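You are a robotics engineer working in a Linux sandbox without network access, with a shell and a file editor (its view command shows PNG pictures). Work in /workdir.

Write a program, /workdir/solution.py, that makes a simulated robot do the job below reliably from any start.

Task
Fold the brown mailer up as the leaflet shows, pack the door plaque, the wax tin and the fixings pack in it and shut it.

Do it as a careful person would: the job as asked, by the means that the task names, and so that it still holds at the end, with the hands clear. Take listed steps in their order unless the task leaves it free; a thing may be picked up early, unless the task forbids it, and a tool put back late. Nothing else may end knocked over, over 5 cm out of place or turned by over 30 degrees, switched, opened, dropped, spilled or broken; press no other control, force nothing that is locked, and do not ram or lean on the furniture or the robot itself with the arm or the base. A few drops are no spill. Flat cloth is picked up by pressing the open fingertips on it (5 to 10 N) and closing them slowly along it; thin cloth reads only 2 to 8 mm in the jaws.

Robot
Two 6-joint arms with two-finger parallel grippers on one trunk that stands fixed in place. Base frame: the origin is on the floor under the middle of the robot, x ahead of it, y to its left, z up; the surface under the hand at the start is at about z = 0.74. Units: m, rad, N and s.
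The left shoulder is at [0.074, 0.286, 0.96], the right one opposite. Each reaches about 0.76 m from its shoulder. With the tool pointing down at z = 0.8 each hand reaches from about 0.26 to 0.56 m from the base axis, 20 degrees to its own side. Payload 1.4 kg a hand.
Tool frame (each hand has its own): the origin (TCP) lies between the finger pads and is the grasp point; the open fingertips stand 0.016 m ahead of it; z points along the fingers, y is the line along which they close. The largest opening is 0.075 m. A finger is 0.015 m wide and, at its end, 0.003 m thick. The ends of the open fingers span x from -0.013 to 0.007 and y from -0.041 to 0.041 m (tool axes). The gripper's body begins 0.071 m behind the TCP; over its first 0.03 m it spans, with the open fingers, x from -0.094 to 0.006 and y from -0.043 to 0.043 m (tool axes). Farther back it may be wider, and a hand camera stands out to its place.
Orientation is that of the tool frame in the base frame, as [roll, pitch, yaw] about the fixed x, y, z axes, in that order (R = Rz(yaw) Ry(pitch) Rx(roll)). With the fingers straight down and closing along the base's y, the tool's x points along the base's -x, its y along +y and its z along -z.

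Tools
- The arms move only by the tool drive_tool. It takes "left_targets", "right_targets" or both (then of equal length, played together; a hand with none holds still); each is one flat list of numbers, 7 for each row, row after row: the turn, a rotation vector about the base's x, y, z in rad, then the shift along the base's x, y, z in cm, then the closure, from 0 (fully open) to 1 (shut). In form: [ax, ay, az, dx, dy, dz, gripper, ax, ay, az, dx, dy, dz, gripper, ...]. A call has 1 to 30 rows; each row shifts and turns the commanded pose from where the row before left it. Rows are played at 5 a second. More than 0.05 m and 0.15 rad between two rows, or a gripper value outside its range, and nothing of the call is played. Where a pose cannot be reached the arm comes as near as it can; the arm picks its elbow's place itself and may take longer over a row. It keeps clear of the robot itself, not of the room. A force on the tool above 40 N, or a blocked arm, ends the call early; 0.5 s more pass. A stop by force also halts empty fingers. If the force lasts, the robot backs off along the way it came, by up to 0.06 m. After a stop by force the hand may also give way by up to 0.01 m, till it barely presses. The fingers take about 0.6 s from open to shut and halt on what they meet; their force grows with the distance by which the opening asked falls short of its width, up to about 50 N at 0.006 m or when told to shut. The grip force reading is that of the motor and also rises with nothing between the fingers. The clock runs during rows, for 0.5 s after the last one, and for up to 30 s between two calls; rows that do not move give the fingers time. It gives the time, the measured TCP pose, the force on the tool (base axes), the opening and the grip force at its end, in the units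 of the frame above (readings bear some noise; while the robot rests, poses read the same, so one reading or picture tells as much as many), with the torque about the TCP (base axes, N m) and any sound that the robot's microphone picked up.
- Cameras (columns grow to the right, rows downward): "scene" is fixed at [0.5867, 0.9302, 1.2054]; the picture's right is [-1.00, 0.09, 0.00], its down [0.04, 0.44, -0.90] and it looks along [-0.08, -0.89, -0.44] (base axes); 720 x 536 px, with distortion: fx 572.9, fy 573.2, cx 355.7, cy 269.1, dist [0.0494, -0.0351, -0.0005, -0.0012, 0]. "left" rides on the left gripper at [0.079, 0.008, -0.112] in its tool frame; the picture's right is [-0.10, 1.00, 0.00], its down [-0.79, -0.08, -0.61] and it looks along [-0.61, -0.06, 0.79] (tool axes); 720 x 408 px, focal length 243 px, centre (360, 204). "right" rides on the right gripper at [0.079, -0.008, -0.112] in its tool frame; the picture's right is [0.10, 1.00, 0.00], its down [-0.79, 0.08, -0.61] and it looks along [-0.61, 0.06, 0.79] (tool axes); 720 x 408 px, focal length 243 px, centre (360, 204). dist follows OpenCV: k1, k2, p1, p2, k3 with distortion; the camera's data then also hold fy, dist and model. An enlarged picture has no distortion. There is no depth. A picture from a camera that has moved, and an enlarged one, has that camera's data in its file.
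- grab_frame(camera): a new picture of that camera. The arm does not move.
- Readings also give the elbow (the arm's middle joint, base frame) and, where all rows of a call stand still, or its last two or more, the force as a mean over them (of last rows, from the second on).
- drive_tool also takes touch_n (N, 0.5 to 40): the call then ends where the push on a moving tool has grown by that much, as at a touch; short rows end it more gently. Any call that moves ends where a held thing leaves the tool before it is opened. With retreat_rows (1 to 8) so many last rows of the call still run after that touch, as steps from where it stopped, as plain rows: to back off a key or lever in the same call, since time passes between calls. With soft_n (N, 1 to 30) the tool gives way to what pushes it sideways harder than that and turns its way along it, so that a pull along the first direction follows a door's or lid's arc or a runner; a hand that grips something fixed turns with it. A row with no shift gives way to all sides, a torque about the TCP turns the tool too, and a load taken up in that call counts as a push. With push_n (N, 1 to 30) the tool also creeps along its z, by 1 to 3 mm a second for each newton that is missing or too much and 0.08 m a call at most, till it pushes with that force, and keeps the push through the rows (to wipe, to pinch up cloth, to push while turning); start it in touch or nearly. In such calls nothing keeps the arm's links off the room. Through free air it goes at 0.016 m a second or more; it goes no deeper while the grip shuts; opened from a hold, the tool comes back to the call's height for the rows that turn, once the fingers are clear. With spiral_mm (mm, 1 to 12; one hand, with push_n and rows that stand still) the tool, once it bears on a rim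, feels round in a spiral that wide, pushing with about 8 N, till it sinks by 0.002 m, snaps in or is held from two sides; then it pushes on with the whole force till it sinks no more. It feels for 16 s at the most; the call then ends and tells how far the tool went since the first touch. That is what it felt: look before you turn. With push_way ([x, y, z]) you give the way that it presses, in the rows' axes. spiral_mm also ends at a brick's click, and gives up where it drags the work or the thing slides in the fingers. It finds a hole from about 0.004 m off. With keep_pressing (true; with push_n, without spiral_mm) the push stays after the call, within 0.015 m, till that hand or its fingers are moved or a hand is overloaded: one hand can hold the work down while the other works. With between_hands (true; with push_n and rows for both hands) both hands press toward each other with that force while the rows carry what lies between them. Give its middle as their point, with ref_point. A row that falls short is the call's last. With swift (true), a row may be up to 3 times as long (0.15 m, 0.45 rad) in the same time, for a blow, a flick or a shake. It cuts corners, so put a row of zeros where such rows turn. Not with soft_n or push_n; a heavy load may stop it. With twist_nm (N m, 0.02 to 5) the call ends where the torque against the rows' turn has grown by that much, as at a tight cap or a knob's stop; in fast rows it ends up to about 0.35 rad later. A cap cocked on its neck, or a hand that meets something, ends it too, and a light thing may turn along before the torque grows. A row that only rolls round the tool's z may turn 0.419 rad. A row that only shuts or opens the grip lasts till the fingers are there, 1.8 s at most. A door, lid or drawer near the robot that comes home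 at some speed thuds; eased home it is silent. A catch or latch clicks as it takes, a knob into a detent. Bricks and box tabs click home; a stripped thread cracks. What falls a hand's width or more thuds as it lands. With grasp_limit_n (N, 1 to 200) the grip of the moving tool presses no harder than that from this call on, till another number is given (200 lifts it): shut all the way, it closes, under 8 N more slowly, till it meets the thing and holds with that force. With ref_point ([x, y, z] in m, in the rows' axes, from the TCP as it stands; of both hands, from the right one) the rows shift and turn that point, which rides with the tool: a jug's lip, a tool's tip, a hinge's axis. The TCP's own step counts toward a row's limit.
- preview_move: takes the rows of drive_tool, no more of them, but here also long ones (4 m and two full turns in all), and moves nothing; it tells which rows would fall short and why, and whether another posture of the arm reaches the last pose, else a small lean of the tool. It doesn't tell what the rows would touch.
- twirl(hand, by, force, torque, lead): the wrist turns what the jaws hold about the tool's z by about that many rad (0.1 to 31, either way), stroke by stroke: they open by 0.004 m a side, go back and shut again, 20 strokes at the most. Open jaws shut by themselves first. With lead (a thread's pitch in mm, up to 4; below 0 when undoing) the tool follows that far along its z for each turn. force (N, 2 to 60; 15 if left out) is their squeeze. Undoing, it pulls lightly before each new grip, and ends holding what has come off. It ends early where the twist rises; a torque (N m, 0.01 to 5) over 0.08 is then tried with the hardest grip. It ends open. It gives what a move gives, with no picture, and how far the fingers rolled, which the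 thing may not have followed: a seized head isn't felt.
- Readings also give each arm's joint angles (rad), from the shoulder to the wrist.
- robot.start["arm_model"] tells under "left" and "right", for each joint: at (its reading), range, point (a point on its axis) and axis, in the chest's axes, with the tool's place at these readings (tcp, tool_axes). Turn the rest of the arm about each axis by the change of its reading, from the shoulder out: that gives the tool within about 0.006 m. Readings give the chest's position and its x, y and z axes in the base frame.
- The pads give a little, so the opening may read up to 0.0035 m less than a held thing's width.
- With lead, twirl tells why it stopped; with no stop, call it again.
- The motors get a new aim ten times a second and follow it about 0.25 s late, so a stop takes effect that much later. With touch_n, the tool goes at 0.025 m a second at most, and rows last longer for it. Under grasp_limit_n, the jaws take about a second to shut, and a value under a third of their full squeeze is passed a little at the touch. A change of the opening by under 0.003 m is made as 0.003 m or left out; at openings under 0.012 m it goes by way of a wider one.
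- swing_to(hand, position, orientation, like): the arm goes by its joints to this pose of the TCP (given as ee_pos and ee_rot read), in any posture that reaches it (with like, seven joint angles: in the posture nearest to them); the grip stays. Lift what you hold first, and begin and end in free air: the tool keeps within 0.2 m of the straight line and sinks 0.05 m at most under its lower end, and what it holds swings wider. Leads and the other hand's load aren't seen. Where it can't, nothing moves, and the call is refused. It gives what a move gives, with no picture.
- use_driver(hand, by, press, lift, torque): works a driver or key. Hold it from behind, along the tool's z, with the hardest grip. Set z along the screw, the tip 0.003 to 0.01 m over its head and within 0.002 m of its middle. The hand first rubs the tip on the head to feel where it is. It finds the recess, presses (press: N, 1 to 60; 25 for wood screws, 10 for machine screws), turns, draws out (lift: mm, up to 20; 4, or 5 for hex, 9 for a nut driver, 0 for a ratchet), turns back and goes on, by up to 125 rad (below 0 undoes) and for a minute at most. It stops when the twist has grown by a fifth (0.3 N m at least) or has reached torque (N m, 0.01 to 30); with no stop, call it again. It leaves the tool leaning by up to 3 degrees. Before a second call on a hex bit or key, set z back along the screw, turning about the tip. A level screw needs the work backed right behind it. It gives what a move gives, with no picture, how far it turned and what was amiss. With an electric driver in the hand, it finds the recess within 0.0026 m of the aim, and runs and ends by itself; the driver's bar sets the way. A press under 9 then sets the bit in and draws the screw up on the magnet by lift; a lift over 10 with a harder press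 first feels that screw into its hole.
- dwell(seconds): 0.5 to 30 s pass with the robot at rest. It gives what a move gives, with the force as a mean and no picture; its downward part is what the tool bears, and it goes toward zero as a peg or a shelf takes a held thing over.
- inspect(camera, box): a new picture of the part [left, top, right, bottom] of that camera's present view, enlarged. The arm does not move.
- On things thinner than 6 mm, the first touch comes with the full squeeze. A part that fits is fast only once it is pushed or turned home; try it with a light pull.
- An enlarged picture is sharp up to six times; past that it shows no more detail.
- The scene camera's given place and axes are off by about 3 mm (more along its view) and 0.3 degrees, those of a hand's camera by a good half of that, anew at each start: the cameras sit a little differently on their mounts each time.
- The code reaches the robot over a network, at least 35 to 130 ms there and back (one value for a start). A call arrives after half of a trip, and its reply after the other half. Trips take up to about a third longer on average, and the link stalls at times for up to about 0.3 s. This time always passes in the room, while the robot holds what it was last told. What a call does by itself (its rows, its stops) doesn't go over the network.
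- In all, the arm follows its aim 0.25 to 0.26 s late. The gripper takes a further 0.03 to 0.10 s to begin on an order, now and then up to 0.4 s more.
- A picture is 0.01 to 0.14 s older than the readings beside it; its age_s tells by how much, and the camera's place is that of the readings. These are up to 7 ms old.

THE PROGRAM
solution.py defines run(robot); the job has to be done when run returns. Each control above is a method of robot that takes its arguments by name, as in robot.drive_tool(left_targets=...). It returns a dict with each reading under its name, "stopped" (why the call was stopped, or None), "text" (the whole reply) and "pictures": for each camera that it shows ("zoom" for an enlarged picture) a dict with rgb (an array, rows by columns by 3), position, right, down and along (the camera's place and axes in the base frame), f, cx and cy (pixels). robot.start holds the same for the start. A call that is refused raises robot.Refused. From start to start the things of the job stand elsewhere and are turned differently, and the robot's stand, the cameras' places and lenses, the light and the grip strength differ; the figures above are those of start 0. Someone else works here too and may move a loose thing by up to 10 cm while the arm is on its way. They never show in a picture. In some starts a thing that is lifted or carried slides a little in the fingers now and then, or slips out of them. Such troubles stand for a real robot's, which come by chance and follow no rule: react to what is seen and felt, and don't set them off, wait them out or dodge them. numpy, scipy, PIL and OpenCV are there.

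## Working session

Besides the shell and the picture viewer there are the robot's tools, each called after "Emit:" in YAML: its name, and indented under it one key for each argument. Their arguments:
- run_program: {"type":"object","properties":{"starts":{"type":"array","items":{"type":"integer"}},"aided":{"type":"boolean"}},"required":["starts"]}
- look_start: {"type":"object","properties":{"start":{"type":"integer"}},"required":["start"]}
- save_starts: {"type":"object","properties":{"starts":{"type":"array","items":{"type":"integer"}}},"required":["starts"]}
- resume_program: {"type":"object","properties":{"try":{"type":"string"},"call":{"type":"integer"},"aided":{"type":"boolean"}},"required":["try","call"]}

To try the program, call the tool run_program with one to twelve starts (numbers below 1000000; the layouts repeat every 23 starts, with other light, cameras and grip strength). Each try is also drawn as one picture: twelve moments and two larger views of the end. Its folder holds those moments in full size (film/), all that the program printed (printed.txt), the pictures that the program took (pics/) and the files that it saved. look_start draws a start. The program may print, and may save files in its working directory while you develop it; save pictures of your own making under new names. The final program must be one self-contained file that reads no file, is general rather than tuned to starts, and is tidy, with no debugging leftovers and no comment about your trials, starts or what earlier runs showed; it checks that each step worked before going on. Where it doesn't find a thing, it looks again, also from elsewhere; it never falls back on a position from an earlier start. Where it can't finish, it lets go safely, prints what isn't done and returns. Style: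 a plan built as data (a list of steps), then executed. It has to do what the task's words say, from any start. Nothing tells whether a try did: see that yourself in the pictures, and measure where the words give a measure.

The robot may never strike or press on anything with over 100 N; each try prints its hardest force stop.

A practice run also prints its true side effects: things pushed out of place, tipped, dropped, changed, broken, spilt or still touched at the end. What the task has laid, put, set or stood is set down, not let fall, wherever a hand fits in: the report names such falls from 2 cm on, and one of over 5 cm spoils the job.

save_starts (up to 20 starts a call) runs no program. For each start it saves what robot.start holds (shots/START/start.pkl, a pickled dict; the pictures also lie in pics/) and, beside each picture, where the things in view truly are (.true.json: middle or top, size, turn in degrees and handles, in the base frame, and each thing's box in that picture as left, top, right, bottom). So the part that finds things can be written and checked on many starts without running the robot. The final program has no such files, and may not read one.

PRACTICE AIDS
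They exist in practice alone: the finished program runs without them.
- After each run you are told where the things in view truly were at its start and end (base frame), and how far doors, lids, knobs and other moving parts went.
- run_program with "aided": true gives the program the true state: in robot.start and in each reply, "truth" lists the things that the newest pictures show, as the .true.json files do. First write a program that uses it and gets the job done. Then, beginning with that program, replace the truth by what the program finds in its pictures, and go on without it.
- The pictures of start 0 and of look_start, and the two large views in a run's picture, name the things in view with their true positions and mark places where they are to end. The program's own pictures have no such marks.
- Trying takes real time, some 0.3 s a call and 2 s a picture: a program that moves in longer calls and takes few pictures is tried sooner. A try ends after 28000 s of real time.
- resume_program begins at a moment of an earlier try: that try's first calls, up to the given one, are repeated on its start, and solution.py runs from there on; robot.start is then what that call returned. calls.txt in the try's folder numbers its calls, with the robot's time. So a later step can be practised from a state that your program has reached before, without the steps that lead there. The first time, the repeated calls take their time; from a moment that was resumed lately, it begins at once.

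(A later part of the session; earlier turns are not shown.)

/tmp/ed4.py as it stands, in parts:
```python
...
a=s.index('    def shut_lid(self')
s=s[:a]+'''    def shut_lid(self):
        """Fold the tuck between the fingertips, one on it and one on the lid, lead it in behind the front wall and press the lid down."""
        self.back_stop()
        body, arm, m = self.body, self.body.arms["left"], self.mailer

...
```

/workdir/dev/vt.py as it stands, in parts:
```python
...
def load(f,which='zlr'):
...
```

```bash
cd /workdir && cmp solution.py bak/final_106.py && cmp solution.py runs/106_start312/solution.py && echo same; ls runs/106_start312/ runs/106_start312/film; ls runs/106_start312/pics | grep png | tail -42 | tr '\n' ' '; grep -n "" runs/106_start312/calls.txt | tail -3
```

```text
same
runs/106_start312/:
calls.txt
film
film.png
pics
printed.txt
solution.py

runs/106_start312/film:
00_0s.png
01_39s.png
02_78s.png
03_117s.png
04_176s.png
05_255s.png
06_365s.png
07_515s.png
08_708s.png
09_831s.png
10_975s.png
11_1100s.png
495_right.png 498_right.png 505_right.png 512_right.png 518_right.png 522_zoom.png 523_left.png 524_right.png 530_right.png 537_right.png 542_right.png 543_zoom.png 544_left.png 545_right.png 553_zoom.png 554_right.png 555_zoom.png 556_right.png 566_zoom.png 567_left.png 568_right.png 572_zoom.png 573_left.png 574_right.png 582_zoom.png 583_left.png 584_right.png 595_zoom.png 596_left.png 597_right.png 606_zoom.png 607_left.png 608_right.png 614_zoom.png 615_left.png 616_right.png 623_zoom.png 624_left.png 625_right.png 651_zoom.png 652_left.png 653_right.png 599:599 1097.3 s swing_to
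600:600 1099.5 s drive_tool
601:601 1100.3 s swing_to
```

View /workdir/runs/106_start321/film.png

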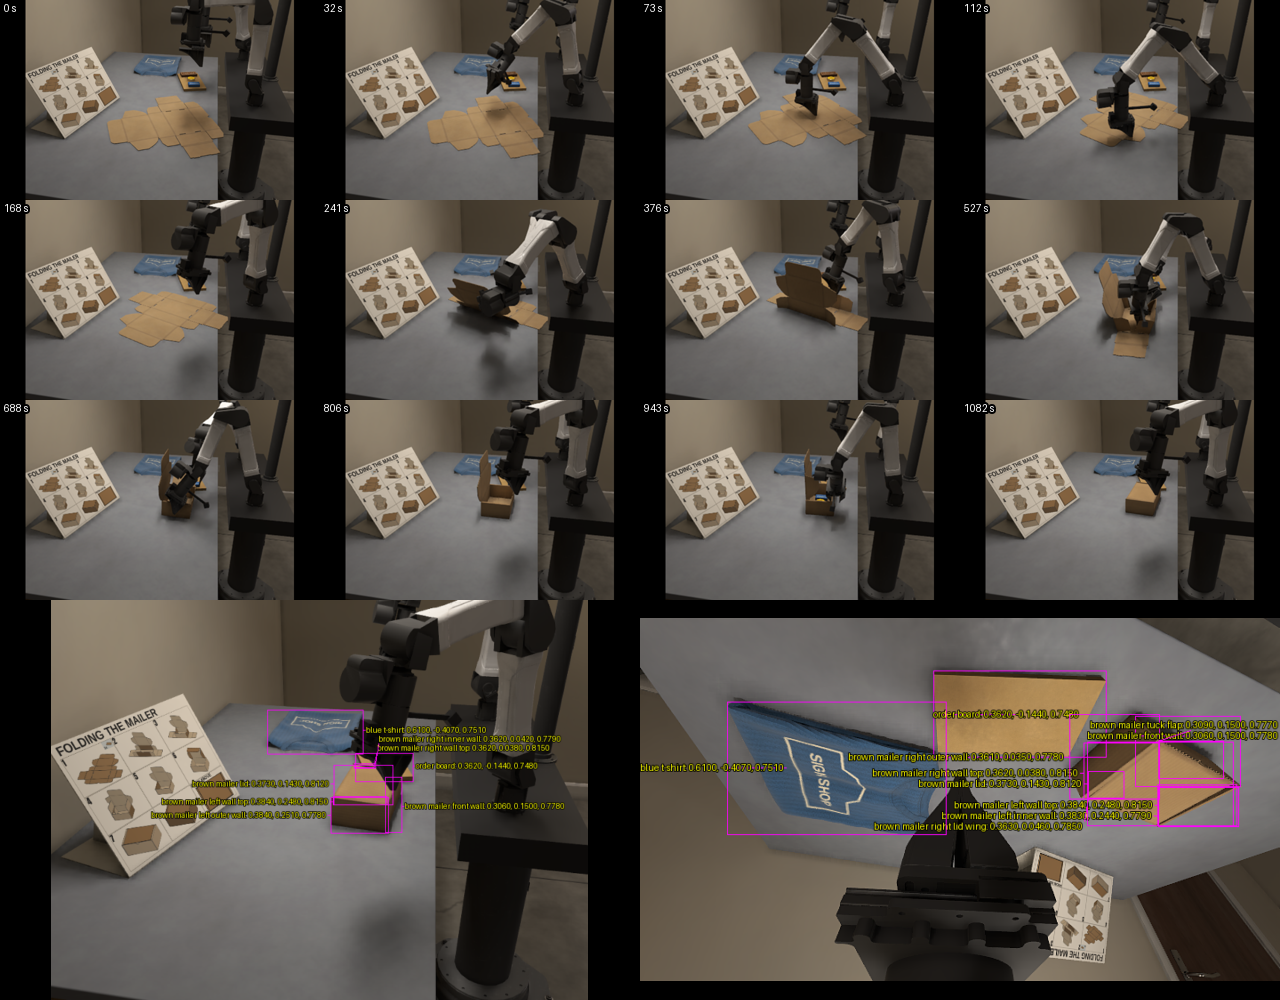

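```bash
cd /workdir && cat > dev/sheet.py <<'EOF'
import glob,json,cv2,numpy as np,re
T=[]
for d in sorted(glob.glob('runs/106_start*')):
    best=None
    for f in sorted(glob.glob(d+'/pics/*_right.json')+glob.glob(d+'/pics/*_left.json')):
        c=json.load(open(f)); p=np.array(c['position']); v=np.array([0.395,0.165,0.755])-p
        if np.linalg.norm(v[:2])<0.16 and 0.1<-v[2]<0.27 and v@c['along']>0.1 and abs(p[1]-0.11)<0.05 and p[0]>0.36: best=(f,c,v)
    f,c,v=best; z=v@c['along']; x=int(360+243*(v@c['right'])/z); y=int(204+243*(v@c['down'])/z)
    im=cv2.imread(f[:-4]+'png'); im=cv2.resize(im,(420,238),interpolation=cv2.INTER_AREA)
    cv2.putText(im,d[-3:]+' '+f.split('/')[-1][:-5],(4,16),0,.55,(0,0,255),2); T.append(im)
cv2.imwrite('v/a.jpg',np.vstack([np.hstack(T[i:i+3]) for i in range(0,12,3)]))
EOF
python3 dev/sheet.py
```

```text
(no output)
```

View /workdir/v/a.jpg

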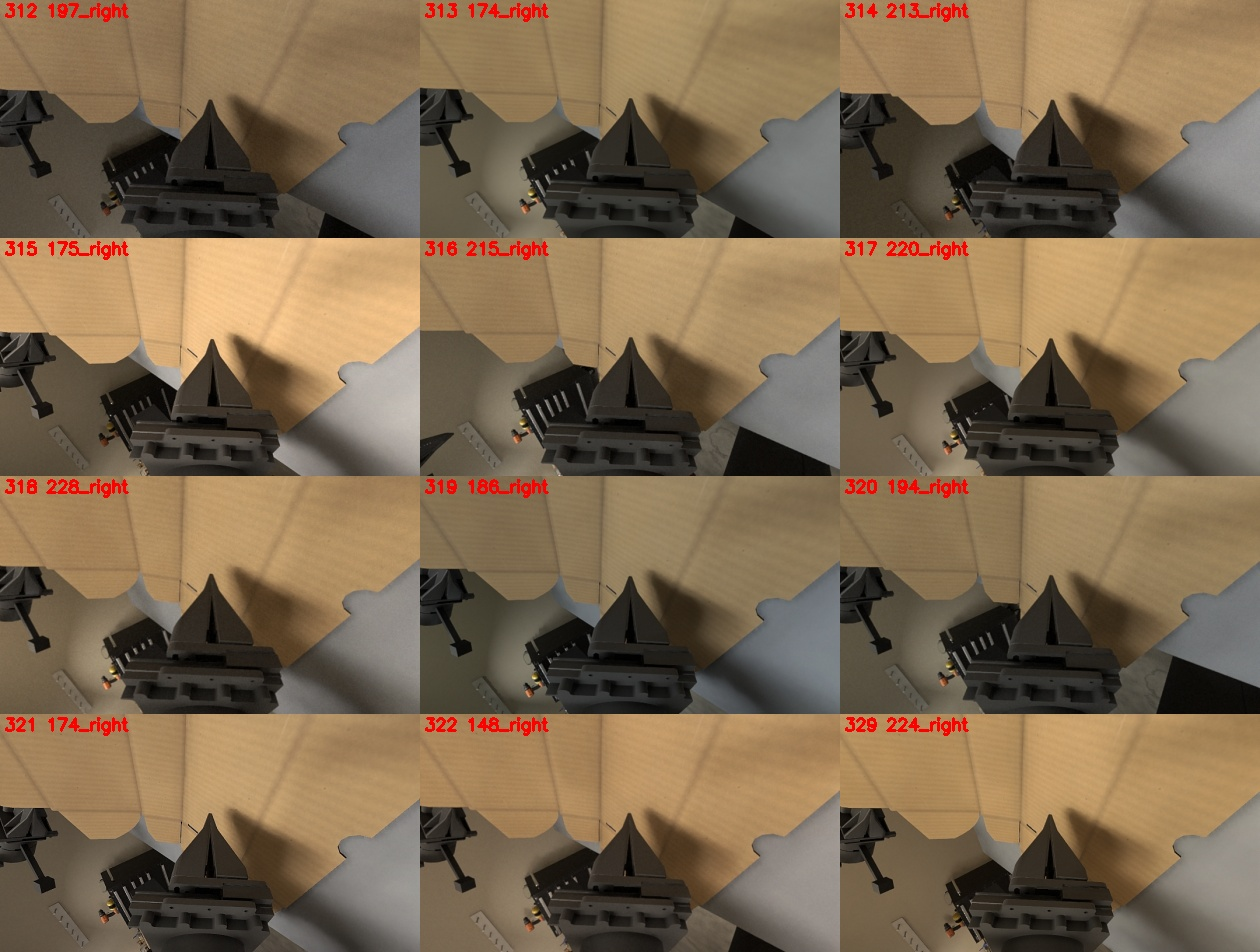

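```bash
cd /workdir && cat > dev/sheet.py <<'EOF'
import glob,cv2,numpy as np,os
T=[]
for d in sorted(glob.glob('runs/106_start*')):
    F=sorted(glob.glob(d+'/pics/*.png')); n=lambda f:int(os.path.basename(f).split('_')[0])
    Z={n(f) for f in F if 'zoom' in f}
    f=[f for f in F if 'zoom' not in f and not {n(f)-1,n(f)-2}&Z][-1]
    im=cv2.resize(cv2.imread(f),(420,238),interpolation=cv2.INTER_AREA)
    cv2.putText(im,d[-3:]+' '+os.path.basename(f)[:-4],(4,16),0,.55,(0,0,255),2); T.append(im)
cv2.imwrite('v/a.jpg',np.vstack([np.hstack(T[i:i+3]) for i in range(0,12,3)]))
EOF
python3 dev/sheet.py
```

```text
(no output)
```

View /workdir/v/a.jpg

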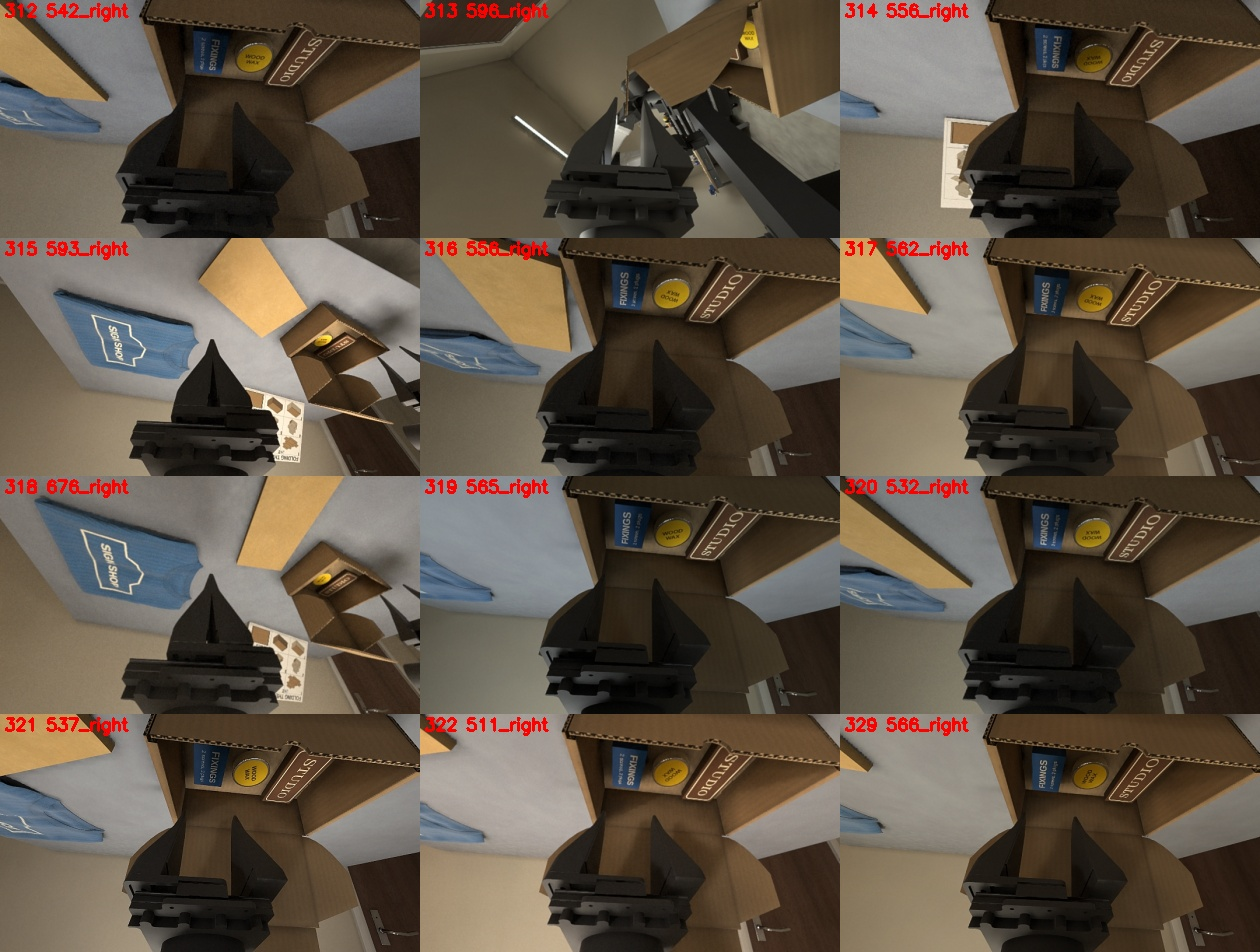

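```bash
cd /workdir && cat > dev/sheet2.py <<'EOF'
import glob,cv2,json,numpy as np,os
ref=json.load(open('runs/106_start312/pics/542_right.json')); T=[]
for s in (313,315,318):
    f=min(glob.glob(f'runs/106_start{s}/pics/*_right.json'),key=lambda f:(lambda c:np.linalg.norm(np.subtract(c['position'],ref['position']))+.1*np.linalg.norm(np.subtract(c['along'],ref['along']))+(.05 if not os.path.exists(f[:-4]+'png') else 0))(json.load(open(f))))
    F=sorted(glob.glob(f'runs/106_start{s}/pics/*.png')); k=F.index(f[:-4]+'png')
    k+=('zoom' not in F[k+1])
    im=cv2.resize(cv2.imread(F[k]),(420,238),interpolation=cv2.INTER_AREA); cv2.putText(im,f'{s} '+os.path.basename(F[k]),(4,16),0,.55,(0,0,255),2); T.append(im)
cv2.imwrite('v/a.jpg',np.hstack(T))
EOF
python3 dev/sheet2.py; grep -n "#" solution.py | cut -c1-170; tail -5 solution.py
```

```text
32:# Blocks that the arms keep clear of, each as its middle, axes and half sizes: the robot's stand and shoulders;
33:# the table, the side where the things lie and the side where the leaflet stands.
412:# The blank in millimetres: u along its length, v toward the lid, w up from the middle of the card.
413:# Each panel has its parent, the direction in which it leaves its crease, the crease's place and its outline.
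442:# Length and width (m), the place along the mailer (mm), the hand's sideways lean there, and the score that counts as seen.
506:# The card's colour against the table's, as the logarithms of red and of blue over green.
900:# Poses from which a hand looks at the blank: offset from its middle (m), then heading, dip and roll.
906:# Fingertip places and attitudes from which a hand looks over the mailer, and over the things.
1720:            # A lid that has been down before gives no support, so one finger alone strokes the tuck toward the hinge.
1755:# A step is repeated till its test passes; without a test, till it meets no trouble.
    print("The mailer is folded, packed and shut.")


def run(robot):
    execute(Job(robot), PLAN)
```

View /workdir/v/a.jpg

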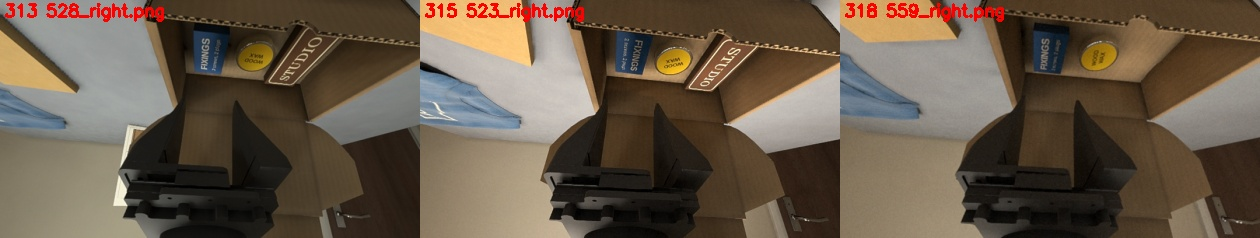

